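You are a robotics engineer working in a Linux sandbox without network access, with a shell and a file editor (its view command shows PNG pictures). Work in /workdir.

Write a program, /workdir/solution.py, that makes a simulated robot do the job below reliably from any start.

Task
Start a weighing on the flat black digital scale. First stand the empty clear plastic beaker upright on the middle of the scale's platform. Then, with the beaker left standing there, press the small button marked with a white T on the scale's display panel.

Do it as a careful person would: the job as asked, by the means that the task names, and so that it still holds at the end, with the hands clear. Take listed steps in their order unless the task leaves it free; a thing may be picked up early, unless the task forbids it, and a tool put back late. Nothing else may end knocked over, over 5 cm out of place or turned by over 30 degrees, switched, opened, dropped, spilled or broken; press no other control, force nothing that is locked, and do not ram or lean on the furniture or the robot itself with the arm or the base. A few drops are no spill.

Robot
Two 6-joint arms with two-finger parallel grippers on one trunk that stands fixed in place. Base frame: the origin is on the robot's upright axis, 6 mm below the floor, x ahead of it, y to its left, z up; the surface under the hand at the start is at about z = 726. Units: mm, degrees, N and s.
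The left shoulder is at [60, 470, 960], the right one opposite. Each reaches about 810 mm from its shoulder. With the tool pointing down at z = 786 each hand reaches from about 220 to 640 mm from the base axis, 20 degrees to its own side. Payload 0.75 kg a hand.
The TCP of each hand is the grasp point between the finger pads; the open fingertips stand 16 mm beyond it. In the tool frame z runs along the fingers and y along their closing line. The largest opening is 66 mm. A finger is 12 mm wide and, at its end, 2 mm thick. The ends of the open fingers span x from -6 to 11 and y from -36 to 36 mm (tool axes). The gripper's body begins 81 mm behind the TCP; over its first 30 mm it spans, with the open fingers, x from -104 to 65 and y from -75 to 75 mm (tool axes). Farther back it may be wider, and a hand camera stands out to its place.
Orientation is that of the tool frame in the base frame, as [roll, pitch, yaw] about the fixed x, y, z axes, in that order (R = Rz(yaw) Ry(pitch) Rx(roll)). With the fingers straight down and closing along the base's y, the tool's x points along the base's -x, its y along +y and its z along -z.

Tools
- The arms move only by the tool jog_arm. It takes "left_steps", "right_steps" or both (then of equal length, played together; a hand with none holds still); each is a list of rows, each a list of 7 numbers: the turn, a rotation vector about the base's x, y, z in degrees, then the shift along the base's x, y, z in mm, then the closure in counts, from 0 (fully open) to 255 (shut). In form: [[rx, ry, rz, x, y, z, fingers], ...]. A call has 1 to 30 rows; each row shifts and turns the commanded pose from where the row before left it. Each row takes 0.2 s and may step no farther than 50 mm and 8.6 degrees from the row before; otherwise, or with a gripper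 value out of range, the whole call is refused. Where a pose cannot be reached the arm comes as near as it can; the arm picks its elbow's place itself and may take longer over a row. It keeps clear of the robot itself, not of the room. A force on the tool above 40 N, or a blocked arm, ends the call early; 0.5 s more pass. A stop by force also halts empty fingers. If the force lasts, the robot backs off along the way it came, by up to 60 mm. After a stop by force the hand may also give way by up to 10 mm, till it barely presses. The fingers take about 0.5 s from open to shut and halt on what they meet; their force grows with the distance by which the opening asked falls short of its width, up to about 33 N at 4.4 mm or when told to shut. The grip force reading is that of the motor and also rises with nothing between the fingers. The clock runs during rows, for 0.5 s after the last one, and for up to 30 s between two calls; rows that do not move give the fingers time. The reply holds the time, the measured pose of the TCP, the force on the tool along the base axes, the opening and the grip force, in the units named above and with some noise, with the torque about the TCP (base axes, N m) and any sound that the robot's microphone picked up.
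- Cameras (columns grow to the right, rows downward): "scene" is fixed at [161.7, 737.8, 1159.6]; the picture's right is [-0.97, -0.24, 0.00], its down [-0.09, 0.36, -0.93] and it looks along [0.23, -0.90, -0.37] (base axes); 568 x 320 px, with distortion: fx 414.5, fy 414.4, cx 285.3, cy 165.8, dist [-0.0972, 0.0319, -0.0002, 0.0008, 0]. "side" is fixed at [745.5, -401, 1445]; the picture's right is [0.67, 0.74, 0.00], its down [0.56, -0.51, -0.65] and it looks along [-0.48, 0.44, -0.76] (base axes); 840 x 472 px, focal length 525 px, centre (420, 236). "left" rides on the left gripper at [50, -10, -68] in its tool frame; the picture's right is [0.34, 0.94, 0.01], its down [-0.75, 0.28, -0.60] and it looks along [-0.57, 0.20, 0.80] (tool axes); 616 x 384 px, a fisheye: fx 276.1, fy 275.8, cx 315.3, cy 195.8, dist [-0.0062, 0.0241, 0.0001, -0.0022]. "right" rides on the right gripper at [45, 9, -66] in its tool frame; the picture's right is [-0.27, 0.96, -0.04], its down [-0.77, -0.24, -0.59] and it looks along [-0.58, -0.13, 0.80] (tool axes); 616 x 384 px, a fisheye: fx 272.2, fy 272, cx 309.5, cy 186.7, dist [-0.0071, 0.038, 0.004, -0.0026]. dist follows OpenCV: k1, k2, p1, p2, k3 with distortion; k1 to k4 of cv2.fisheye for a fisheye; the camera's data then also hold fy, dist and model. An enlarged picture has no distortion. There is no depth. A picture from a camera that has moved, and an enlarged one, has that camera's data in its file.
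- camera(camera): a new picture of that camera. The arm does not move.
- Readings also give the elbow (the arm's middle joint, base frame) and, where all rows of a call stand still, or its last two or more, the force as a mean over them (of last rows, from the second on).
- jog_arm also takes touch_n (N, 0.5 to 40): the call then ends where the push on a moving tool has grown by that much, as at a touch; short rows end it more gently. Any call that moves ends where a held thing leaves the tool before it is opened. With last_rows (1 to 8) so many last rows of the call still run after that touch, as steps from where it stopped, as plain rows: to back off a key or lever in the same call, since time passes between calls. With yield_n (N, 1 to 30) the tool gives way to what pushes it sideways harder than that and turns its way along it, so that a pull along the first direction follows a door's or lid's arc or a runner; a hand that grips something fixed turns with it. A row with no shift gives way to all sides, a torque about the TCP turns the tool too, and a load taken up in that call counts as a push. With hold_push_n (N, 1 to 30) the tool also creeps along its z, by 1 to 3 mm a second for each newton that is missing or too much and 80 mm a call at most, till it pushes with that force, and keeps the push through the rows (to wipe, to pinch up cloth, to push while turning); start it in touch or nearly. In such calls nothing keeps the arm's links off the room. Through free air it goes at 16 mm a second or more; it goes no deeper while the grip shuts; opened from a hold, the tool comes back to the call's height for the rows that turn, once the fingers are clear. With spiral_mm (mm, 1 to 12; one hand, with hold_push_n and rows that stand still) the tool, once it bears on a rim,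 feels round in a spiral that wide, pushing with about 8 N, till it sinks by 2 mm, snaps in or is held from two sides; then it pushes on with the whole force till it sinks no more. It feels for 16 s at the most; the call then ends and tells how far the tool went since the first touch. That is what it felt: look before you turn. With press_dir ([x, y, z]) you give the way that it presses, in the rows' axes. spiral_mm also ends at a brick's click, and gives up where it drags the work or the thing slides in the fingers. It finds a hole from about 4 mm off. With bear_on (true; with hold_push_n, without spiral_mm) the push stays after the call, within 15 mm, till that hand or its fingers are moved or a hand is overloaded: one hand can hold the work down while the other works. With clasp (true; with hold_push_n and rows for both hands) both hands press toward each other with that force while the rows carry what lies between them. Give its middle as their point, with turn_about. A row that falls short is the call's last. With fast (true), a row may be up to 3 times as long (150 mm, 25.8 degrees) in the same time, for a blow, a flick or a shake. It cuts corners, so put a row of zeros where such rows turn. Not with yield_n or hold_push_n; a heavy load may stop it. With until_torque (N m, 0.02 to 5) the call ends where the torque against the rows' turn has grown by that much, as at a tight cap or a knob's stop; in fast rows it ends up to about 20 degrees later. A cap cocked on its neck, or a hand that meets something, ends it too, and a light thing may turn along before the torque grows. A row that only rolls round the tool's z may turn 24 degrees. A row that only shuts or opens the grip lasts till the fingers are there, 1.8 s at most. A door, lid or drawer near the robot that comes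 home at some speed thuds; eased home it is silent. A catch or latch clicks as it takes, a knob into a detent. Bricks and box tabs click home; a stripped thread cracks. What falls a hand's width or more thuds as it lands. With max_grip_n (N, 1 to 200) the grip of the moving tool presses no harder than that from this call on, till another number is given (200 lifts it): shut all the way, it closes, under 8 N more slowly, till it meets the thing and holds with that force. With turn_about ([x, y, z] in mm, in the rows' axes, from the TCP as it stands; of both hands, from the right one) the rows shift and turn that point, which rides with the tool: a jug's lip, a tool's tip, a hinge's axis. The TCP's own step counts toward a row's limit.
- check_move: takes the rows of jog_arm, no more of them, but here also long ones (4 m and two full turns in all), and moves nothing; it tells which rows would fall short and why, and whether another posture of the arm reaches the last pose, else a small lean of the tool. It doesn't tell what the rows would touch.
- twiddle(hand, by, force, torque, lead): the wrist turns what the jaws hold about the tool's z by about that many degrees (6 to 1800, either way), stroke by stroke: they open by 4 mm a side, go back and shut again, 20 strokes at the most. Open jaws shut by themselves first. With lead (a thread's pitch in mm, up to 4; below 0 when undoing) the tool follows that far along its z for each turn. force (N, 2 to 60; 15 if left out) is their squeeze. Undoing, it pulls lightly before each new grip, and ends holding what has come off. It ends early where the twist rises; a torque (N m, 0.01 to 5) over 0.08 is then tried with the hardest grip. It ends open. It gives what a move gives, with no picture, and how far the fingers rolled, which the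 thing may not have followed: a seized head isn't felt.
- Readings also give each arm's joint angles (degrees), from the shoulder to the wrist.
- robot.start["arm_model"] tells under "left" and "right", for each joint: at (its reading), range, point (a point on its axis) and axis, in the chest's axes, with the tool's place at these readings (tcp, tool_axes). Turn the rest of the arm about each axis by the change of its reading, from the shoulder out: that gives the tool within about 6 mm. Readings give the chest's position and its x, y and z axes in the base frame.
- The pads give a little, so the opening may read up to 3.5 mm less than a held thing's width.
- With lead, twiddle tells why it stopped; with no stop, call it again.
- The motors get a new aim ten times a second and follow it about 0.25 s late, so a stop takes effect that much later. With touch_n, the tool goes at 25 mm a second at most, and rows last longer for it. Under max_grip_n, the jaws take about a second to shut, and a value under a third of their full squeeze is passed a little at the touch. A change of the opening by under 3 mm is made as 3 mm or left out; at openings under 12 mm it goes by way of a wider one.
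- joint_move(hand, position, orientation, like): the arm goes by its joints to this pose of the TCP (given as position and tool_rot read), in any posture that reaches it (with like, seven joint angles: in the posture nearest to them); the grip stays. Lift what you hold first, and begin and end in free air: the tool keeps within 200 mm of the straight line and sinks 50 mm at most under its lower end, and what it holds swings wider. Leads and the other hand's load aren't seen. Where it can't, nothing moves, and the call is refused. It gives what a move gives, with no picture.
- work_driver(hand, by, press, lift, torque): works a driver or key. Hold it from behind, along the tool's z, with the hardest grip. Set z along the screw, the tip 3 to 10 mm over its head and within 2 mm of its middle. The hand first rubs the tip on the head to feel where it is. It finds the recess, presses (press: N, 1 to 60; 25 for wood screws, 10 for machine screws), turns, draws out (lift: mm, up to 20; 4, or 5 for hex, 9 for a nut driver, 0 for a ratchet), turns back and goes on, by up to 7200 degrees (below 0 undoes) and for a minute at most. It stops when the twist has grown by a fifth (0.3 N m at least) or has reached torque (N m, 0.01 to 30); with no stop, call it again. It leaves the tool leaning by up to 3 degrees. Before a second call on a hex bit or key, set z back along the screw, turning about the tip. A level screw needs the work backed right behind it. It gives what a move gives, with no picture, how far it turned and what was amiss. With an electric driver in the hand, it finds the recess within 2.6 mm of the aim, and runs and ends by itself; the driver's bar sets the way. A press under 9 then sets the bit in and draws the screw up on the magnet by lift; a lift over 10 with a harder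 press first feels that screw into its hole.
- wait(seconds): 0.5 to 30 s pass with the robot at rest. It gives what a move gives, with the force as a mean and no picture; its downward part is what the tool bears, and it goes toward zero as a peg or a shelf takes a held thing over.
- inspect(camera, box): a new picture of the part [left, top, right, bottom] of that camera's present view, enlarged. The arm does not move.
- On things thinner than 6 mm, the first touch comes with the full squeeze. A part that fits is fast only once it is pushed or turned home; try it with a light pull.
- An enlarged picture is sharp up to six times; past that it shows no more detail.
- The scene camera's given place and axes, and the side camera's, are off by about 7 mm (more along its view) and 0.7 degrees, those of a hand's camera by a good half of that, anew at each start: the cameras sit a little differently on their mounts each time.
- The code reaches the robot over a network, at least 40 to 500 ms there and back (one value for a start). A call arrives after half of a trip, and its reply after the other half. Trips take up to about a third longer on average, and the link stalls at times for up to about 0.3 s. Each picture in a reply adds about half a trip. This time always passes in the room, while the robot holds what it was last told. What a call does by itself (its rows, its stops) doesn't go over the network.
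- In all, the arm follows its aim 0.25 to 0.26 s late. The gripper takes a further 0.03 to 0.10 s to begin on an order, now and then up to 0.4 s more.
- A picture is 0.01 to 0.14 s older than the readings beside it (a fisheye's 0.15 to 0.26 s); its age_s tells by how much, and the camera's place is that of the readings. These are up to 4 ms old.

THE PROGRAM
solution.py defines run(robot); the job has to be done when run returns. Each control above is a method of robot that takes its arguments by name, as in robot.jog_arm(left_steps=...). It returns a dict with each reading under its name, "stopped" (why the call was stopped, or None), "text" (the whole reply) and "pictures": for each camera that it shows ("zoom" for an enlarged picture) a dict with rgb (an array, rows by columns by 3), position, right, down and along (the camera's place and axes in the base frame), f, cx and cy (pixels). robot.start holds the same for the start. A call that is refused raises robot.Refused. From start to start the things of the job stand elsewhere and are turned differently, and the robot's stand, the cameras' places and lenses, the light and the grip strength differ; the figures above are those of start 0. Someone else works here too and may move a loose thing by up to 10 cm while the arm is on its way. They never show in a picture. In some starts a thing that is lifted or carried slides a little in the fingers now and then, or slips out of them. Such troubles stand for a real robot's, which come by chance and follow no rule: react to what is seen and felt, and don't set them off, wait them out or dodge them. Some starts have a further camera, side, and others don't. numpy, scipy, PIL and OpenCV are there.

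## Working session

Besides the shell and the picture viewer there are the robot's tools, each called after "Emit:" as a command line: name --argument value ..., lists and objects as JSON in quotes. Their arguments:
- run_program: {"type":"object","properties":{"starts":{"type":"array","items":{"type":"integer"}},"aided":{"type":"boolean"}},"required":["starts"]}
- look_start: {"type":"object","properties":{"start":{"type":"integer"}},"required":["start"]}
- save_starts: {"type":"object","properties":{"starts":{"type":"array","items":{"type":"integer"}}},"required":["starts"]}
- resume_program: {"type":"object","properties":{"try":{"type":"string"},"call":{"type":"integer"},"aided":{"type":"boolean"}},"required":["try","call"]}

Start 0 reads:
time: 0.0
left_position: [393.8, 140.7, 971.8]
left_tool_rot: [179.3, -0.6, -179.9]
left_force: [-0.1, -0.2, 0.0]
left_moment: [-0.03, -0.07, -0.02]
left_width: 66.0
left_grasp_force: 0.1
left_joint angles: [44.6, 23.6, 0.0, 74.0, -0.1, 83.4, 44.7]
left_elbow: [183.9, 346.9, 1211.1]
right_position: [379.8, -174.1, 999.0]
right_tool_rot: [-179.4, -0.6, -179.9]
right_force: [0.5, 0.0, -0.4]
right_moment: [-0.01, 0.03, 0.02]
right_width: 66.0
right_grasp_force: 0.1
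right_joint angles: [42.8, 16.1, 0.0, 80.2, 0.0, 84.6, 42.6]
right_elbow: [163.0, -375.1, 1232.1]
chest position: [-0.1, 0.0, 960.1]
chest axes: [[1.0, 0.0, 0.0], [0.0, 1.0, 0.0], [0.0, 0.0, 1.0]]
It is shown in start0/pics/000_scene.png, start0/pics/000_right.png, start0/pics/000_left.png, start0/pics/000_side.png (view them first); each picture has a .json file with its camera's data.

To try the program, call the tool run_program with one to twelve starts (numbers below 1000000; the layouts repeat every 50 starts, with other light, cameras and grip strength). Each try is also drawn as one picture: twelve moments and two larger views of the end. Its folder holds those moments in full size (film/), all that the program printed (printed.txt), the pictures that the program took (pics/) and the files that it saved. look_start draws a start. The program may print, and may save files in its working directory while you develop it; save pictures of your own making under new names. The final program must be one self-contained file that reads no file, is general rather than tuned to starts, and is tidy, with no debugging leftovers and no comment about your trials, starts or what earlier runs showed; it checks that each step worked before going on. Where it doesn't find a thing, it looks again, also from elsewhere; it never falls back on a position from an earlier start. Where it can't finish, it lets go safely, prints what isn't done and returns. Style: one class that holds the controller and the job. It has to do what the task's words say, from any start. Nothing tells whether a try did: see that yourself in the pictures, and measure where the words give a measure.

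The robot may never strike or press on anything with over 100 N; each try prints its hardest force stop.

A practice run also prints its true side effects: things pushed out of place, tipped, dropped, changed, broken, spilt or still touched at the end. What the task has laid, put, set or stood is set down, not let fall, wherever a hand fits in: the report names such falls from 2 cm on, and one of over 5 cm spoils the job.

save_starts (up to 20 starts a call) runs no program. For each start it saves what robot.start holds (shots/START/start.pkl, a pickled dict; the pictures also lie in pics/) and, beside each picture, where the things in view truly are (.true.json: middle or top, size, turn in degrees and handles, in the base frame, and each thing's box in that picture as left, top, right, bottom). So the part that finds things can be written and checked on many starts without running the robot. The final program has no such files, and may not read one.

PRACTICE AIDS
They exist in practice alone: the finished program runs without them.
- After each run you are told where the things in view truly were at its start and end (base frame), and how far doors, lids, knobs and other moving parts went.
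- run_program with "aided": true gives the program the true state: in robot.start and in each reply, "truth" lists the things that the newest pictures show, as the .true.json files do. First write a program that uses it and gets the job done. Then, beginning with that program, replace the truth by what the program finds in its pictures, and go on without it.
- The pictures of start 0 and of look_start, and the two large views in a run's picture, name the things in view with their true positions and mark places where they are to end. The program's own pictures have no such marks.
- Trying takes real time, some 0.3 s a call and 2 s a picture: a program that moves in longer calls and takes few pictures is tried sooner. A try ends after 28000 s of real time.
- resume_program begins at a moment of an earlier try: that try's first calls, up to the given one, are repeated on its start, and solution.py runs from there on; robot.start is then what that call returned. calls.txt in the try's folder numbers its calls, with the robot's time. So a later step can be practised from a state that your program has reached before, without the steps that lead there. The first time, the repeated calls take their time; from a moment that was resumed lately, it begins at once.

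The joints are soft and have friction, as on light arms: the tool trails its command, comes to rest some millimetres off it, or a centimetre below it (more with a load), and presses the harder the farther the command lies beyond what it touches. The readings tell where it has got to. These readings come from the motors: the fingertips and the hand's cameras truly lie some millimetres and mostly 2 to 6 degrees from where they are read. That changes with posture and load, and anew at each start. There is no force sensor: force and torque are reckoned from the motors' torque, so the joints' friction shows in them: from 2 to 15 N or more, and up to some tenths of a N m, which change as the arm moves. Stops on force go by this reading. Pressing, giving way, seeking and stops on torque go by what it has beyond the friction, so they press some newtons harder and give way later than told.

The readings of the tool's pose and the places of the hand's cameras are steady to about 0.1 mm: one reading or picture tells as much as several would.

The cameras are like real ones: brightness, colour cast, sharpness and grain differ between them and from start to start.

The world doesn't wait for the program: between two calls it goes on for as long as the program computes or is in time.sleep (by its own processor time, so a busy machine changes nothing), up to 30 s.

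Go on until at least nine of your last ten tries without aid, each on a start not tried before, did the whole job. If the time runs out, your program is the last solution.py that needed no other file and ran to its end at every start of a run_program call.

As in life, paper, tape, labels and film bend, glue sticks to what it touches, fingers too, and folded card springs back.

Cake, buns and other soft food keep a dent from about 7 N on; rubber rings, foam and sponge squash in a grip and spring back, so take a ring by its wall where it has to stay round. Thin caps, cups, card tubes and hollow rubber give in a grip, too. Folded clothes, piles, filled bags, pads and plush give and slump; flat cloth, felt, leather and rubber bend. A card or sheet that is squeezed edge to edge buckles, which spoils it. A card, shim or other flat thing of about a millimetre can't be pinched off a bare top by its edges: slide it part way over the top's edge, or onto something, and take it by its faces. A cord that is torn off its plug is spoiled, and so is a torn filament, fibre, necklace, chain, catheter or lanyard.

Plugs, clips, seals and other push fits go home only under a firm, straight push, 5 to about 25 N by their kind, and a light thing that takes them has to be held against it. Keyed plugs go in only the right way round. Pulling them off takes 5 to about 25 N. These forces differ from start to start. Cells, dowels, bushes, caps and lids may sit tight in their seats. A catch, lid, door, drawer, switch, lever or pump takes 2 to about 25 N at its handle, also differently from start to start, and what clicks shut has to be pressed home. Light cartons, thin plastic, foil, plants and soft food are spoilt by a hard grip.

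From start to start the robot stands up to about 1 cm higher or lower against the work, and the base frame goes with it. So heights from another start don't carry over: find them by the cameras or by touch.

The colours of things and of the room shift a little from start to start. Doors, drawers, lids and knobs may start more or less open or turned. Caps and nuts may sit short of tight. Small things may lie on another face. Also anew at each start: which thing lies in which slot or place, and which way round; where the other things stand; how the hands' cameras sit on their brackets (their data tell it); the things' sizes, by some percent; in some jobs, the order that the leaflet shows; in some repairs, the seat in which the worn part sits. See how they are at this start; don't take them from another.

```bash
cd /workdir; ls -laR . | head -50; cat start0/pics/*.json; nproc; python3 -V; python3 -c "import cv2, scipy, numpy; print(cv2.__version__, scipy.__version__, numpy.__version__)"
```

```text
.:
total 16
drwxr-xr-x  4 agent agent 4096 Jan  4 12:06 .
drwxr-xr-x 22 root  root  4096 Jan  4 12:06 ..
drwxr-xr-x  2 agent agent 4096 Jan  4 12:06 pics
drwxr-xr-x  3 agent agent 4096 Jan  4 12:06 start0

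./pics:
total 8
drwxr-xr-x 2 agent agent 4096 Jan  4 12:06 .
drwxr-xr-x 4 agent agent 4096 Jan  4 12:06 ..

./start0:
total 12
drwxr-xr-x 3 agent agent 4096 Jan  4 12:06 .
drwxr-xr-x 4 agent agent 4096 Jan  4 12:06 ..
drwxr-xr-x 2 agent agent 4096 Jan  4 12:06 pics

./start0/pics:
total 1392
drwxr-xr-x 2 agent agent   4096 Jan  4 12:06 .
drwxr-xr-x 3 agent agent   4096 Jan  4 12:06 ..
-rw-r--r-- 1 agent agent    271 Jan  1  1970 000_left.json
-rw-r--r-- 1 agent agent 281459 Jan  1  1970 000_left.png
-rw-r--r-- 1 agent agent    273 Jan  1  1970 000_right.json
-rw-r--r-- 1 agent agent 282590 Jan  1  1970 000_right.png
-rw-r--r-- 1 agent agent    274 Jan  1  1970 000_scene.json
-rw-r--r-- 1 agent agent 263578 Jan  1  1970 000_scene.png
-rw-r--r-- 1 agent agent    194 Jan  1  1970 000_side.json
-rw-r--r-- 1 agent agent 568152 Jan  1  1970 000_side.png
{"position": [344.1, 129.4, 1040.0], "right": [-0.3436, 0.9391, 0.0047], "down": [0.7558, 0.2736, 0.595], "along": [0.5574, 0.208, -0.8037], "f": 276.1, "cx": 315.3, "cy": 195.8, "fy": 275.8, "dist": [-0.0062, 0.0241, 0.0001, -0.0022], "model": "fisheye", "age_s": 0.177}{"position": [336.6, -164.4, 1065.4], "right": [0.2675, 0.9633, 0.0244], "down": [0.7749, -0.2301, 0.5888], "along": [0.5727, -0.1386, -0.8079], "f": 272.2, "cx": 309.5, "cy": 186.7, "fy": 272.0, "dist": [-0.0071, 0.038, 0.004, -0.0026], "model": "fisheye", "age_s": 0.188}{"position": [161.7, 737.8, 1159.6], "right": [-0.9698, -0.2439, 0.0], "down": [-0.0897, 0.3565, -0.93], "along": [0.2268, -0.9019, -0.3676], "f": 414.5, "cx": 285.3, "cy": 165.8, "fy": 414.4, "dist": [-0.0972, 0.0319, -0.0002, 0.0008, 0], "model": "radial", "age_s": 0.023}{"position": [745.5, -401.0, 1445.0], "right": [0.67, 0.7424, 0.0], "down": [0.5636, -0.5087, -0.6509], "along": [-0.4832,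 0.4361, -0.7592], "f": 524.9, "cx": 420.0, "cy": 236.0, "age_s": 0.041}2
Python 3.13.15
4.12.0 1.16.1 2.3.5
```

View /workdir/start0/pics/000_scene.png

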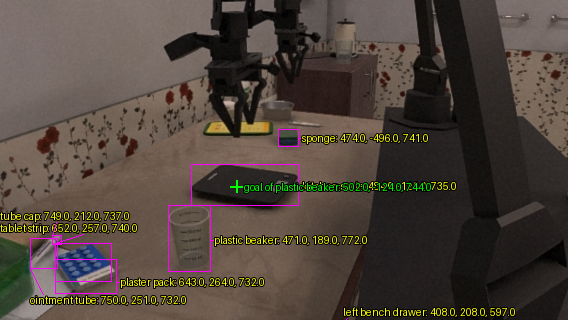

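View /workdir/start0/pics/000_right.png

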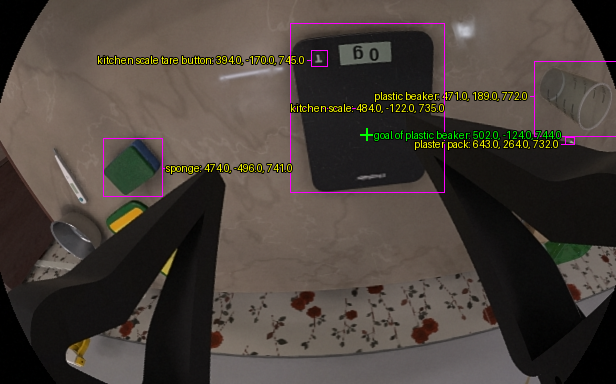

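View /workdir/start0/pics/000_left.png

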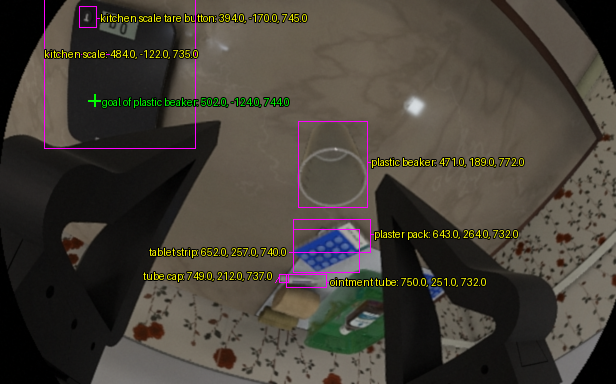

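View /workdir/start0/pics/000_side.png

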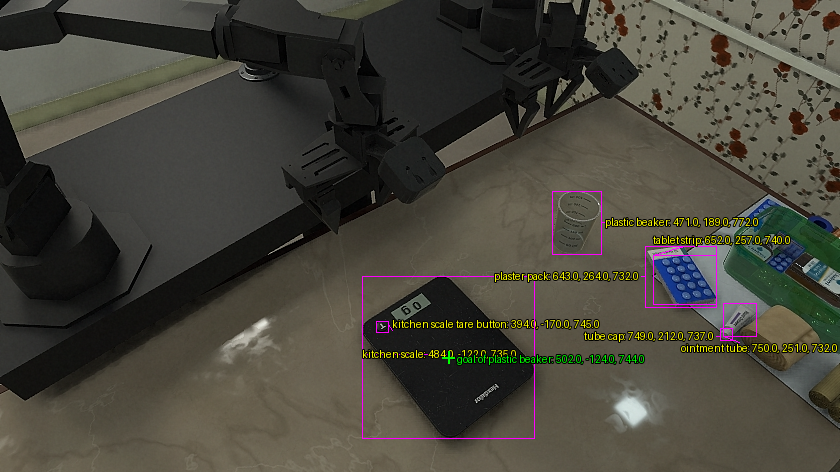

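Emit:
save_starts --starts '[0,1,2,3,4,5,6,7,8,9,10,11,12,13,14,15,16,17,18,19]'

```text
shots/0: start.pkl, pics/000_scene.true.json, pics/000_right.true.json, pics/000_left.true.json, pics/000_side.true.json
shots/1: start.pkl, pics/000_scene.true.json, pics/000_right.true.json, pics/000_left.true.json, pics/000_side.true.json
shots/2: start.pkl, pics/000_scene.true.json, pics/000_right.true.json, pics/000_left.true.json, pics/000_side.true.json
shots/3: start.pkl, pics/000_scene.true.json, pics/000_right.true.json, pics/000_left.true.json, pics/000_side.true.json
shots/4: start.pkl, pics/000_scene.true.json, pics/000_right.true.json, pics/000_left.true.json, pics/000_side.true.json
shots/5: start.pkl, pics/000_scene.true.json, pics/000_right.true.json, pics/000_left.true.json, pics/000_side.true.json
shots/6: start.pkl, pics/000_scene.true.json, pics/000_right.true.json, pics/000_left.true.json, pics/000_side.true.json
shots/7: start.pkl, pics/000_scene.true.json, pics/000_right.true.json, pics/000_left.true.json, pics/000_side.true.json
shots/8: start.pkl, pics/000_scene.true.json, pics/000_right.true.json, pics/000_left.true.json, pics/000_side.true.json
shots/9: start.pkl, pics/000_scene.true.json, pics/000_right.true.json, pics/000_left.true.json, pics/000_side.true.json
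shots/10: start.pkl, pics/000_scene.true.json, pics/000_right.true.json, pics/000_left.true.json, pics/000_side.true.json
shots/11: start.pkl, pics/000_scene.true.json, pics/000_right.true.json, pics/000_left.true.json, pics/000_side.true.json
shots/12: start.pkl, pics/000_scene.true.json, pics/000_right.true.json, pics/000_left.true.json, pics/000_side.true.json
shots/13: start.pkl, pics/000_scene.true.json, pics/000_right.true.json, pics/000_left.true.json, pics/000_side.true.json
shots/14: start.pkl, pics/000_scene.true.json, pics/000_right.true.json, pics/000_left.true.json, pics/000_side.true.json
shots/15: start.pkl, pics/000_scene.true.json, pics/000_right.true.json, pics/000_left.true.json, pics/000_side.true.json
shots/16: start.pkl, pics/000_scene.true.json, pics/000_right.true.json, pics/000_left.true.json, pics/000_side.true.json
shots/17: start.pkl, pics/000_scene.true.json, pics/000_right.true.json, pics/000_left.true.json, pics/000_side.true.json
shots/18: start.pkl, pics/000_scene.true.json, pics/000_right.true.json, pics/000_left.true.json, pics/000_side.true.json
shots/19: start.pkl, pics/000_scene.true.json, pics/000_right.true.json, pics/000_left.true.json, pics/000_side.true.json
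```

```bash
cd /workdir; ls -R shots/0; cat shots/0/pics/000_right.true.json; echo; python3 -c "
import pickle
d=pickle.load(open('shots/0/start.pkl','rb'))
for k,v in d.items():
    if k=='pictures':
        for c,p in v.items(): print(c,{a:(b.shape if a=='rgb' else b) for a,b in p.items()})
    else: print(k,repr(v))
"
```

```text
shots/0:
pics
start.pkl

shots/0/pics:
000_left.json
000_left.png
000_left.true.json
000_right.json
000_right.png
000_right.true.json
000_scene.json
000_scene.png
000_scene.true.json
000_side.json
000_side.png
000_side.true.json
{"time_s": 0.0, "things": [{"name": "plastic beaker", "centre": [471.0, 189.0, 772.0], "size": [68.0, 66.0, 92.0], "yaw": -151.0, "tilt": 0, "foot_top_z": [726.0, 819.0], "box": [534, 61, 617, 136]}, {"name": "kitchen scale pan", "top": [502.0, -124.0, 744.0], "size": [146.0, 140.0], "yaw": -95.0}, {"name": "kitchen scale tare button", "centre": [394.0, -170.0, 745.0], "handles": [[394.0, -170.0, 747.0]], "moves": "slides", "axis": [0.0, 0.0, -1.0], "now": -0.0, "shut_open": [0.0, 2.0], "box": [311, 50, 327, 66]}, {"name": "kitchen scale", "centre": [484.0, -122.0, 735.0], "size": [170.0, 220.0, 18.0], "yaw": -95.0, "tilt": 0, "foot_top_z": [726.0, 744.0], "box": [290, 23, 444, 192]}, {"name": "plaster pack", "centre": [643.0, 264.0, 732.0], "size": [66.0, 110.0, 11.0], "yaw": -122.0, "tilt": 0, "foot_top_z": [726.0, 737.0], "box": [565, 137, 574, 144]}, {"name": "tablet strip", "centre": [652.0, 257.0, 740.0], "size": [67.0, 89.0, 5.0], "yaw": -122.0, "tilt": 0, "foot_top_z": [737.0, 743.0]}, {"name": "left bench drawer", "centre": [408.0, 208.0, 597.0], "handles": [[201.0, 233.0, 621.0]], "moves": "slides", "axis": [-0.99, 0.12, 0.0], "now": 0.0, "shut_open": [0.0, 330.0]}, {"name": "sponge", "centre": [474.0, -496.0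, 741.0], "corners": [[512.0, -532.0, 751.0], [488.0, -445.0, 751.0], [435.0, -459.0, 731.0], [459.0, -546.0, 751.0]], "top_z": 754.0, "box": [103, 138, 162, 196]}, {"name": "tube cap", "centre": [749.0, 212.0, 737.0], "size": [13.0, 13.0, 12.0], "yaw": -1.0, "tilt": 83, "foot_top_z": [730.0, 745.0]}, {"name": "ointment tube", "centre": [750.0, 251.0, 732.0], "size": [25.0, 17.0, 83.0], "yaw": -1.0, "tilt": 83, "foot_top_z": [718.0, 746.0]}]}
stopped None
text 'time: 0.0\nleft_position: [393.8, 140.7, 971.8]\nleft_tool_rot: [179.3, -0.6, -179.9]\nleft_force: [-0.1, -0.2, 0.0]\nleft_moment: [-0.03, -0.07, -0.02]\nleft_width: 66.0\nleft_grasp_force: 0.1\nleft_joint angles: [44.6, 23.6, 0.0, 74.0, -0.1, 83.4, 44.7]\nleft_elbow: [183.9, 346.9, 1211.1]\nright_position: [379.8, -174.1, 999.0]\nright_tool_rot: [-179.4, -0.6, -179.9]\nright_force: [0.5, 0.0, -0.4]\nright_moment: [-0.01, 0.03, 0.02]\nright_width: 66.0\nright_grasp_force: 0.1\nright_joint angles: [42.8, 16.1, 0.0, 80.2, 0.0, 84.6, 42.6]\nright_elbow: [163.0, -375.1, 1232.1]\nchest position: [-0.1, 0.0, 960.1]\nchest axes: [[1.0, 0.0, 0.0], [0.0, 1.0, 0.0], [0.0, 0.0, 1.0]]'
time 0.0
left_position [393.8, 140.7, 971.8]
left_tool_rot [179.3, -0.6, -179.9]
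left_force [-0.1, -0.2, 0.0]
left_moment [-0.03, -0.07, -0.02]
left_width 66.0
left_grasp_force 0.1
left_joint angles [44.6, 23.6, 0.0, 74.0, -0.1, 83.4, 44.7]
left_elbow [183.9, 346.9, 1211.1]
right_position [379.8, -174.1, 999.0]
right_tool_rot [-179.4, -0.6, -179.9]
right_force [0.5, 0.0, -0.4]
right_moment [-0.01, 0.03, 0.02]
right_width 66.0
right_grasp_force 0.1
right_joint angles [42.8, 16.1, 0.0, 80.2, 0.0, 84.6, 42.6]
right_elbow [163.0, -375.1, 1232.1]
chest position [-0.1, 0.0, 960.1]
chest axes [[1.0, 0.0, 0.0], [0.0, 1.0, 0.0], [0.0, 0.0, 1.0]]
scene {'position': array([ 161.7,  737.8, 1159.6]), 'right': array([-0.9698, -0.2439,  0.    ]), 'down': array([-0.0897,  0.3565, -0.93  ]), 'along': array([ 0.2268, -0.9019, -0.3676]), 'f': 414.5, 'cx': 285.3, 'cy': 165.8, 'fy': 414.4, 'dist': array([-0.0972,  0.0319, -0.0002,  0.0008,  0.    ]), 'model': 'radial', 'age_s': 0.023, 'rgb': (320, 568, 3)}
right {'position': array([ 336.6, -164.4, 1065.4]), 'right': array([0.2675, 0.9633, 0.0244]), 'down': array([ 0.7749, -0.2301,  0.5888]), 'along': array([ 0.5727, -0.1386, -0.8079]), 'f': 272.2, 'cx': 309.5, 'cy': 186.7, 'fy': 272.0, 'dist': array([-0.0071,  0.038 ,  0.004 , -0.0026]), 'model': 'fisheye', 'age_s': 0.188, 'rgb': (384, 616, 3)}
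left {'position': array([ 344.1,  129.4, 1040. ]), 'right': array([-0.3436,  0.9391,  0.0047]), 'down': array([0.7558, 0.2736, 0.595 ]), 'along': array([ 0.5574,  0.208 , -0.8037]), 'f': 276.1, 'cx': 315.3, 'cy': 195.8, 'fy': 275.8, 'dist': array([-0.0062,  0.0241,  0.0001, -0.0022]), 'model': 'fisheye', 'age_s': 0.177, 'rgb': (384, 616, 3)}
side {'position': array([ 745.5, -401. , 1445. ]), 'right': array([0.67  , 0.7424, 0.    ]), 'down': array([ 0.5636, -0.5087, -0.6509]), 'along': array([-0.4832,  0.4361, -0.7592]), 'f': 524.9, 'cx': 420.0, 'cy': 236.0, 'age_s': 0.041, 'rgb': (472, 840, 3)}
arm_model {'left': {'at': [44.64, 23.59, 0.01, 73.98, -0.08, 83.39, 44.69], 'range': [[-175.0, 175.0], [-104.0, 70.0], [0.0, 0.0], [2.0, 178.0], [-175.0, 175.0], [-105.0, 126.0], [-175.0, 175.0]], 'point': [[60.0, 470.0, -48.1], [60.0, 470.0, 0.0], [60.0, 470.0, 0.0], [184.3, 347.3, 251.1], [325.3, 208.0, 224.7], [395.9, 138.3, 211.6], [394.7, 139.7, 106.8]], 'axis': [[0.0, 0.0, -1.0], [0.7026, 0.7115, 0.0], [0.0, 0.0, 0.0], [0.7026, 0.7115, 0.0], [-0.7053, 0.6965, 0.1318], [0.7028, 0.7114, 0.0015], [0.0109, -0.0128, 0.9999]], 'slides': [False, False, False, False, False, False, False], 'tcp': [393.8, 140.9, 11.8], 'tool_axes': [[-0.9999, -0.0015, 0.01], [-0.0014, 0.9999, 0.0128], [-0.0101, 0.0128, -0.9999]]}, 'right': {'at': [42.79, 16.13, 0.0, 80.18, -0.01, 84.56, 42.63], 'range': [[-175.0, 175.0], [-104.0, 70.0], [0.0, 0.0], [2.0, 178.0], [-175.0, 175.0], [-105.0, 126.0], [-175.0, 175.0]], 'point': [[60.0, -470.0, -48.0], [60.0, -470.0, 0.0], [60.0, -470.0, 0.0], [163.2, -374.5, 271.6], [309.0, -239.5, 249.6], [382.0, -172.0, 238.6], [380.8, -173.1, 133.9]], 'axis': [[0.0, 0.0, 1.0], [-0.6793, 0.7339, 0.0], [0.0, 0.0, 0.0], [-0.6793, 0.7339, 0.0], [0.7294, 0.6752, -0.11], [-0.6793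, 0.7338, -0.0001], [-0.0111, -0.0105, -0.9999]], 'slides': [False, False, False, False, False, False, False], 'tcp': [379.8, -174.0, 38.9], 'tool_axes': [[-0.9999, -0.002, 0.0104], [-0.0021, 0.9999, -0.0104], [-0.0103, -0.0105, -0.9999]]}}
```

Emit:
save_starts --starts '[20,21,22,23,24,25,26,27,28,29,30,31,32,33,34,35,36,37]'

```text
shots/20: start.pkl, pics/000_scene.true.json, pics/000_right.true.json, pics/000_left.true.json, pics/000_side.true.json
shots/21: start.pkl, pics/000_scene.true.json, pics/000_right.true.json, pics/000_left.true.json, pics/000_side.true.json
shots/22: start.pkl, pics/000_scene.true.json, pics/000_right.true.json, pics/000_left.true.json, pics/000_side.true.json
shots/23: start.pkl, pics/000_scene.true.json, pics/000_right.true.json, pics/000_left.true.json, pics/000_side.true.json
shots/24: start.pkl, pics/000_scene.true.json, pics/000_right.true.json, pics/000_left.true.json, pics/000_side.true.json
shots/25: start.pkl, pics/000_scene.true.json, pics/000_right.true.json, pics/000_left.true.json, pics/000_side.true.json
shots/26: start.pkl, pics/000_scene.true.json, pics/000_right.true.json, pics/000_left.true.json, pics/000_side.true.json
shots/27: start.pkl, pics/000_scene.true.json, pics/000_right.true.json, pics/000_left.true.json, pics/000_side.true.json
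shots/28: start.pkl, pics/000_scene.true.json, pics/000_right.true.json, pics/000_left.true.json, pics/000_side.true.json
shots/29: start.pkl, pics/000_scene.true.json, pics/000_right.true.json, pics/000_left.true.json, pics/000_side.true.json
shots/30: start.pkl, pics/000_scene.true.json, pics/000_right.true.json, pics/000_left.true.json, pics/000_side.true.json
shots/31: start.pkl, pics/000_scene.true.json, pics/000_right.true.json, pics/000_left.true.json, pics/000_side.true.json
shots/32: start.pkl, pics/000_scene.true.json, pics/000_right.true.json, pics/000_left.true.json, pics/000_side.true.json
shots/33: start.pkl, pics/000_scene.true.json, pics/000_right.true.json, pics/000_left.true.json, pics/000_side.true.json
shots/34: start.pkl, pics/000_scene.true.json, pics/000_right.true.json, pics/000_left.true.json, pics/000_side.true.json
shots/35: start.pkl, pics/000_scene.true.json, pics/000_right.true.json, pics/000_left.true.json, pics/000_side.true.json
shots/36: start.pkl, pics/000_scene.true.json, pics/000_right.true.json, pics/000_left.true.json, pics/000_side.true.json
shots/37: start.pkl, pics/000_scene.true.json, pics/000_right.true.json, pics/000_left.true.json, pics/000_side.true.json
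```

```bash
cd /workdir; cat > summ.py <<'E'
import pickle,json,glob,os
def truth(s):
    T={}
    for f in glob.glob(f'shots/{s}/pics/*.true.json'):
        for t in json.load(open(f))['things']: T[t['name']]=t
    return T
if __name__=='__main__':
  for s in sorted(int(x) for x in os.listdir('shots')):
    d=pickle.load(open(f'shots/{s}/start.pkl','rb'))
    T=truth(s)
    b=T.get('plastic beaker');k=T['kitchen scale'];p=T['kitchen scale pan'];t=T['kitchen scale tare button']
    print(s,'side' in d['pictures'],'B',b['centre'],b['size'],b['tilt'],b['foot_top_z'],'S',k['centre'],k['size'],k['yaw'],'P',p['top'],p['size'],'T',t['handles'],d['left_position'],d['right_position'])
E
python3 summ.py
```

```text
0 True B [471.0, 189.0, 772.0] [68.0, 66.0, 92.0] 0 [726.0, 819.0] S [484.0, -122.0, 735.0] [170.0, 220.0, 18.0] -95.0 P [502.0, -124.0, 744.0] [146.0, 140.0] T [[394.0, -170.0, 747.0]] [393.8, 140.7, 971.8] [379.8, -174.1, 999.0]
1 True B [408.0, 63.0, 759.0] [68.0, 66.0, 92.0] 0 [713.0, 805.0] S [449.0, -164.0, 722.0] [170.0, 220.0, 18.0] -79.0 P [467.0, -161.0, 731.0] [146.0, 140.0] T [[375.0, -234.0, 733.0]] [352.4, 29.8, 1012.3] [368.8, -302.2, 995.0]
2 True B [445.0, 125.0, 765.0] [68.0, 66.0, 92.0] 0 [719.0, 811.0] S [472.0, -150.0, 728.0] [170.0, 220.0, 18.0] -89.0 P [490.0, -150.0, 737.0] [146.0, 140.0] T [[387.0, -207.0, 740.0]] [350.2, 53.9, 1008.2] [394.6, -267.6, 963.1]
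3 True B [468.0, 249.0, 769.0] [68.0, 66.0, 92.0] 0 [723.0, 815.0] S [508.0, -45.0, 732.0] [170.0, 220.0, 18.0] -104.0 P [525.0, -49.0, 741.0] [146.0, 140.0] T [[411.0, -78.0, 743.0]] [354.0, 222.0, 1030.2] [339.7, -97.9, 974.0]
4 True B [461.0, 260.0, 769.0] [68.0, 66.0, 92.0] 0 [723.0, 815.0] S [525.0, 3.0, 732.0] [170.0, 220.0, 18.0] -100.0 P [542.0, 0.0, 741.0] [146.0, 140.0] T [[431.0, -37.0, 744.0]] [388.1, 244.7, 940.7] [335.3, -113.4, 1023.9]
5 True B [394.0, 112.0, 763.0] [68.0, 66.0, 92.0] 0 [717.0, 809.0] S [441.0, -114.0, 726.0] [170.0, 220.0, 18.0] -94.0 P [459.0, -115.0, 735.0] [146.0, 140.0] T [[351.0, -163.0, 737.0]] [399.6, 122.4, 932.8] [370.2, -195.5, 1011.4]
6 True B [436.0, 178.0, 757.0] [68.0, 66.0, 92.0] 0 [711.0, 803.0] S [474.0, -59.0, 720.0] [170.0, 220.0, 18.0] -91.0 P [492.0, -59.0, 729.0] [146.0, 140.0] T [[386.0, -112.0, 732.0]] [365.7, 203.2, 948.9] [384.7, -162.6, 943.8]
7 True B [383.0, 80.0, 761.0] [68.0, 66.0, 92.0] 0 [715.0, 807.0] S [451.0, -108.0, 724.0] [170.0, 220.0, 18.0] -88.0 P [469.0, -107.0, 733.0] [146.0, 140.0] T [[367.0, -165.0, 735.0]] [345.6, 78.5, 1016.7] [452.0, -294.5, 934.6]
8 True B [379.0, 36.0, 757.0] [68.0, 66.0, 92.0] 0 [711.0, 803.0] S [430.0, -131.0, 720.0] [170.0, 220.0, 18.0] -97.0 P [448.0, -133.0, 729.0] [146.0, 140.0] T [[338.0, -174.0, 731.0]] [352.5, 39.5, 1025.7] [461.6, -332.1, 942.0]
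9 True B [469.0, 125.0, 764.0] [68.0, 66.0, 92.0] 0 [718.0, 810.0] S [475.0, -113.0, 727.0] [170.0, 220.0, 18.0] -107.0 P [492.0, -118.0, 736.0] [146.0, 140.0] T [[377.0, -141.0, 739.0]] [397.4, 129.2, 954.2] [412.2, -272.2, 962.8]
10 True B [403.0, 24.0, 764.0] [68.0, 66.0, 92.0] 0 [718.0, 810.0] S [465.0, -110.0, 727.0] [170.0, 220.0, 18.0] -81.0 P [483.0, -108.0, 736.0] [146.0, 140.0] T [[388.0, -178.0, 739.0]] [341.6, 93.0, 1037.2] [392.6, -278.3, 1022.3]
11 True B [460.0, 78.0, 762.0] [68.0, 66.0, 92.0] 0 [716.0, 808.0] S [506.0, -86.0, 725.0] [170.0, 220.0, 18.0] -89.0 P [524.0, -85.0, 734.0] [146.0, 140.0] T [[422.0, -143.0, 736.0]] [393.3, 141.7, 976.7] [368.2, -198.0, 999.0]
12 True B [467.0, 185.0, 764.0] [68.0, 66.0, 92.0] 0 [718.0, 810.0] S [510.0, -52.0, 727.0] [170.0, 220.0, 18.0] -84.0 P [528.0, -50.0, 736.0] [146.0, 140.0] T [[430.0, -115.0, 738.0]] [394.0, 140.5, 972.8] [395.5, -133.1, 941.4]
13 True B [416.0, 105.0, 763.0] [68.0, 66.0, 92.0] 0 [717.0, 809.0] S [453.0, -65.0, 726.0] [170.0, 220.0, 18.0] -89.0 P [471.0, -65.0, 735.0] [146.0, 140.0] T [[369.0, -122.0, 737.0]] [328.8, 131.9, 994.9] [465.0, -266.4, 941.6]
14 True B [446.0, 227.0, 776.0] [68.0, 66.0, 92.0] 0 [729.0, 822.0] S [471.0, -69.0, 738.0] [170.0, 220.0, 18.0] -97.0 P [489.0, -71.0, 747.0] [146.0, 140.0] T [[379.0, -114.0, 750.0]] [315.2, 160.7, 1036.4] [325.9, -138.9, 1044.9]
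15 True B [478.0, 172.0, 772.0] [68.0, 66.0, 92.0] 0 [725.0, 818.0] S [521.0, -32.0, 734.0] [170.0, 220.0, 18.0] -85.0 P [539.0, -30.0, 743.0] [146.0, 140.0] T [[440.0, -94.0, 746.0]] [366.1, 202.7, 1028.1] [317.8, -156.7, 1020.5]
16 True B [438.0, 41.0, 756.0] [68.0, 66.0, 92.0] 0 [710.0, 803.0] S [462.0, -132.0, 719.0] [170.0, 220.0, 18.0] -82.0 P [480.0, -130.0, 728.0] [146.0, 140.0] T [[385.0, -199.0, 731.0]] [352.7, 33.4, 1002.0] [432.6, -271.8, 924.7]
17 True B [403.0, 153.0, 765.0] [68.0, 66.0, 92.0] 0 [719.0, 811.0] S [477.0, -69.0, 728.0] [170.0, 220.0, 18.0] -68.0 P [494.0, -63.0, 737.0] [146.0, 140.0] T [[418.0, -152.0, 740.0]] [335.0, 114.4, 989.0] [382.4, -168.9, 977.1]
18 True B [414.0, 122.0, 775.0] [68.0, 66.0, 92.0] 0 [729.0, 821.0] S [418.0, -130.0, 738.0] [170.0, 220.0, 18.0] -83.0 P [436.0, -128.0, 747.0] [146.0, 140.0] T [[340.0, -196.0, 749.0]] [346.9, 68.8, 963.2] [369.3, -196.6, 1022.8]
19 True B [430.0, 196.0, 767.0] [68.0, 66.0, 92.0] 0 [720.0, 813.0] S [474.0, -64.0, 729.0] [170.0, 220.0, 18.0] -104.0 P [491.0, -68.0, 738.0] [146.0, 140.0] T [[377.0, -96.0, 741.0]] [370.1, 193.8, 991.4] [425.3, -182.7, 936.5]
20 True B [448.0, 70.0, 757.0] [68.0, 66.0, 92.0] 0 [711.0, 803.0] S [476.0, -108.0, 720.0] [170.0, 220.0, 18.0] -78.0 P [494.0, -104.0, 729.0] [146.0, 140.0] T [[403.0, -179.0, 732.0]] [346.5, 74.0, 1027.5] [479.3, -351.6, 980.5]
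21 True B [391.0, 111.0, 770.0] [68.0, 66.0, 92.0] 0 [723.0, 816.0] S [446.0, -107.0, 732.0] [170.0, 220.0, 18.0] -84.0 P [464.0, -105.0, 741.0] [146.0, 140.0] T [[366.0, -171.0, 744.0]] [346.1, 73.6, 1013.6] [364.9, -204.9, 1001.0]
22 True B [415.0, 88.0, 759.0] [68.0, 66.0, 92.0] 0 [712.0, 805.0] S [430.0, -69.0, 721.0] [170.0, 220.0, 18.0] -76.0 P [447.0, -65.0, 730.0] [146.0, 140.0] T [[360.0, -144.0, 733.0]] [345.4, 77.0, 997.1] [390.1, -257.7, 936.1]
23 True B [465.0, 92.0, 776.0] [68.0, 66.0, 92.0] 0 [730.0, 822.0] S [502.0, -80.0, 739.0] [170.0, 220.0, 18.0] -102.0 P [520.0, -84.0, 748.0] [146.0, 140.0] T [[407.0, -117.0, 750.0]] [341.1, 94.1, 995.9] [323.8, -143.1, 1014.9]
24 True B [479.0, 134.0, 759.0] [68.0, 66.0, 92.0] 0 [713.0, 805.0] S [494.0, -119.0, 722.0] [170.0, 220.0, 18.0] -110.0 P [511.0, -125.0, 731.0] [146.0, 140.0] T [[394.0, -141.0, 733.0]] [387.4, 157.4, 952.6] [371.9, -191.9, 1020.0]
25 True B [467.0, 72.0, 764.0] [68.0, 66.0, 92.0] 0 [718.0, 810.0] S [476.0, -165.0, 727.0] [170.0, 220.0, 18.0] -75.0 P [493.0, -161.0, 736.0] [146.0, 140.0] T [[407.0, -241.0, 738.0]] [416.2, 40.8, 931.1] [391.3, -318.7, 938.9]
26 True B [446.0, -18.0, 769.0] [68.0, 66.0, 92.0] 0 [723.0, 815.0] S [437.0, -169.0, 732.0] [170.0, 220.0, 18.0] -108.0 P [454.0, -174.0, 741.0] [146.0, 140.0] T [[338.0, -195.0, 743.0]] [348.3, 64.2, 966.0] [467.7, -354.2, 1006.6]
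27 True B [433.0, 188.0, 773.0] [68.0, 66.0, 92.0] 0 [727.0, 819.0] S [478.0, -107.0, 736.0] [170.0, 220.0, 18.0] -83.0 P [496.0, -105.0, 745.0] [146.0, 140.0] T [[400.0, -172.0, 747.0]] [394.5, 136.8, 943.9] [385.8, -160.1, 982.7]
28 True B [472.0, 174.0, 759.0] [68.0, 66.0, 92.0] 0 [713.0, 806.0] S [510.0, -101.0, 722.0] [170.0, 220.0, 18.0] -81.0 P [527.0, -98.0, 731.0] [146.0, 140.0] T [[433.0, -169.0, 734.0]] [386.3, 158.7, 925.6] [381.7, -169.5, 970.2]
29 True B [443.0, 195.0, 768.0] [68.0, 66.0, 92.0] 0 [722.0, 815.0] S [467.0, -110.0, 731.0] [170.0, 220.0, 18.0] -91.0 P [485.0, -110.0, 740.0] [146.0, 140.0] T [[380.0, -163.0, 743.0]] [391.1, 145.3, 953.1] [325.4, -139.7, 1005.3]
30 True B [453.0, 236.0, 765.0] [68.0, 66.0, 92.0] 0 [718.0, 811.0] S [533.0, -50.0, 727.0] [170.0, 220.0, 18.0] -103.0 P [551.0, -54.0, 736.0] [146.0, 140.0] T [[438.0, -85.0, 739.0]] [378.6, 243.7, 1032.6] [323.4, -145.6, 1023.5]
31 True B [500.0, 242.0, 775.0] [68.0, 66.0, 92.0] 0 [729.0, 821.0] S [529.0, -48.0, 738.0] [170.0, 220.0, 18.0] -86.0 P [547.0, -47.0, 747.0] [146.0, 140.0] T [[447.0, -108.0, 750.0]] [377.3, 181.0, 1008.7] [333.5, -120.1, 985.2]
32 True B [475.0, -25.0, 774.0] [68.0, 66.0, 92.0] 0 [728.0, 820.0] S [507.0, -162.0, 737.0] [170.0, 220.0, 18.0] -79.0 P [524.0, -158.0, 746.0] [146.0, 140.0] T [[433.0, -232.0, 749.0]] [347.5, 66.6, 961.6] [336.4, -315.1, 1046.2]
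33 True B [447.0, 145.0, 763.0] [68.0, 66.0, 92.0] 0 [717.0, 809.0] S [480.0, -94.0, 726.0] [170.0, 220.0, 18.0] -102.0 P [498.0, -98.0, 735.0] [146.0, 140.0] T [[384.0, -129.0, 738.0]] [343.0, 87.3, 984.6] [320.1, -151.1, 1036.0]
34 True B [404.0, 55.0, 762.0] [68.0, 66.0, 92.0] 0 [716.0, 808.0] S [451.0, -95.0, 725.0] [170.0, 220.0, 18.0] -79.0 P [469.0, -91.0, 734.0] [146.0, 140.0] T [[377.0, -165.0, 736.0]] [347.4, 68.7, 995.9] [370.6, -194.0, 979.4]
35 True B [439.0, 185.0, 757.0] [68.0, 66.0, 92.0] 0 [711.0, 803.0] S [458.0, -75.0, 720.0] [170.0, 220.0, 18.0] -106.0 P [475.0, -80.0, 729.0] [146.0, 140.0] T [[360.0, -105.0, 731.0]] [332.0, 124.7, 1005.3] [384.8, -164.3, 971.9]
36 True B [392.0, 146.0, 768.0] [68.0, 66.0, 92.0] 0 [722.0, 814.0] S [443.0, -22.0, 731.0] [170.0, 220.0, 18.0] -97.0 P [461.0, -24.0, 740.0] [146.0, 140.0] T [[351.0, -66.0, 743.0]] [371.2, 192.1, 974.1] [328.7, -131.6, 1030.9]
37 True B [381.0, 52.0, 758.0] [68.0, 66.0, 92.0] 0 [712.0, 804.0] S [450.0, -96.0, 721.0] [170.0, 220.0, 18.0] -71.0 P [467.0, -90.0, 730.0] [146.0, 140.0] T [[387.0, -177.0, 732.0]] [394.9, 137.0, 942.4] [359.5, -214.1, 1025.5]
```

```bash
cd /workdir; cat > mont.py <<'E'
import pickle,sys,numpy as np,cv2
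cam=sys.argv[1]; ss=[int(a) for a in sys.argv[2:]]
ims=[]
for s in ss:
    d=pickle.load(open(f'shots/{s}/start.pkl','rb'))
    im=d['pictures'][cam]['rgb'][...,::-1].copy()
    cv2.putText(im,str(s),(5,20),0,0.7,(0,255,255),2)
    ims.append(im); print(im.shape, d['pictures'][cam]['position'],d['pictures'][cam]['f'])
h=max(i.shape[0] for i in ims);w=max(i.shape[1] for i in ims)
ims=[cv2.copyMakeBorder(i,0,h-i.shape[0],0,w-i.shape[1],0) for i in ims]
while len(ims)%3: ims.append(ims[0]*0)
cv2.imwrite(f'pics/m_{cam}.png',np.vstack([np.hstack(ims[i:i+3]) for i in range(0,len(ims),3)]))
E
for c in left right scene side; do python3 mont.py $c 0 1 2 3 4 5 6 7 8 ; done
```

```text
(384, 616, 3) [ 344.1  129.4 1040. ] 276.1
(384, 616, 3) [ 302.3   16.3 1081.5] 280.6
(384, 616, 3) [ 295.8   40.3 1076.9] 274.0
(384, 616, 3) [ 301.2  201.2 1100.5] 275.5
(384, 616, 3) [ 340.1  232.8 1009.7] 272.8
(384, 616, 3) [ 352.5  110.1 1002.5] 287.1
(384, 616, 3) [ 313.7  184.7 1016.6] 266.1
(384, 616, 3) [ 297.9   69.4 1087.2] 273.3
(384, 616, 3) [ 300.1   28.5 1096.9] 289.4
(384, 616, 3) [ 336.6 -164.4 1065.4] 272.2
(384, 616, 3) [ 314.3 -287.3 1066.3] 267.5
(384, 616, 3) [ 349.6 -252.2 1032. ] 273.6
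(384, 616, 3) [ 288.6  -78.9 1044.4] 273.3
(384, 616, 3) [ 287.6  -95.2 1091.3] 278.1
(384, 616, 3) [ 321.1 -188.3 1078.6] 303.4
(384, 616, 3) [ 334.6 -143.3 1014.2] 283.4
(384, 616, 3) [ 400.7 -278.1 1003.6] 264.1
(384, 616, 3) [ 415.1 -314.9 1008.9] 291.9
(320, 568, 3) [ 161.7  737.8 1159.6] 414.5
(320, 568, 3) [ 372.   630.  1068.9] 414.5
(320, 568, 3) [ 706.3  606.7 1053.5] 414.5
(320, 568, 3) [  -6.1  705.7 1185.3] 394.4
(320, 568, 3) [  29.8  735.2 1156.6] 427.1
(320, 568, 3) [ 278.5  703.5 1115. ] 402.4
(320, 568, 3) [ 648.6  674.2 1148.2] 418.7
(320, 568, 3) [ 686.5  511.9 1134.5] 418.7
(320, 568, 3) [ 742.3  440.9 1063.6] 402.4
(472, 840, 3) [ 745.5 -401.  1445. ] 524.9
(472, 840, 3) [ 417.1 -947.1 1569.7] 648.4
(472, 840, 3) [ 714.4 -676.4 1736.8] 648.4
(472, 840, 3) [ 804.4 -274.8 1471.5] 524.1
(472, 840, 3) [ 790.6  357.2 1518.7] 648.4
(472, 840, 3) [ 689.7 -531.3 1314.3] 564.2
(472, 840, 3) [ 777.2 -283.6 1437.4] 538.3
(472, 840, 3) [ 762.5 -516.5 1308.2] 601.6
(472, 840, 3) [  70.3 -700.5 1255.2] 648.4
```

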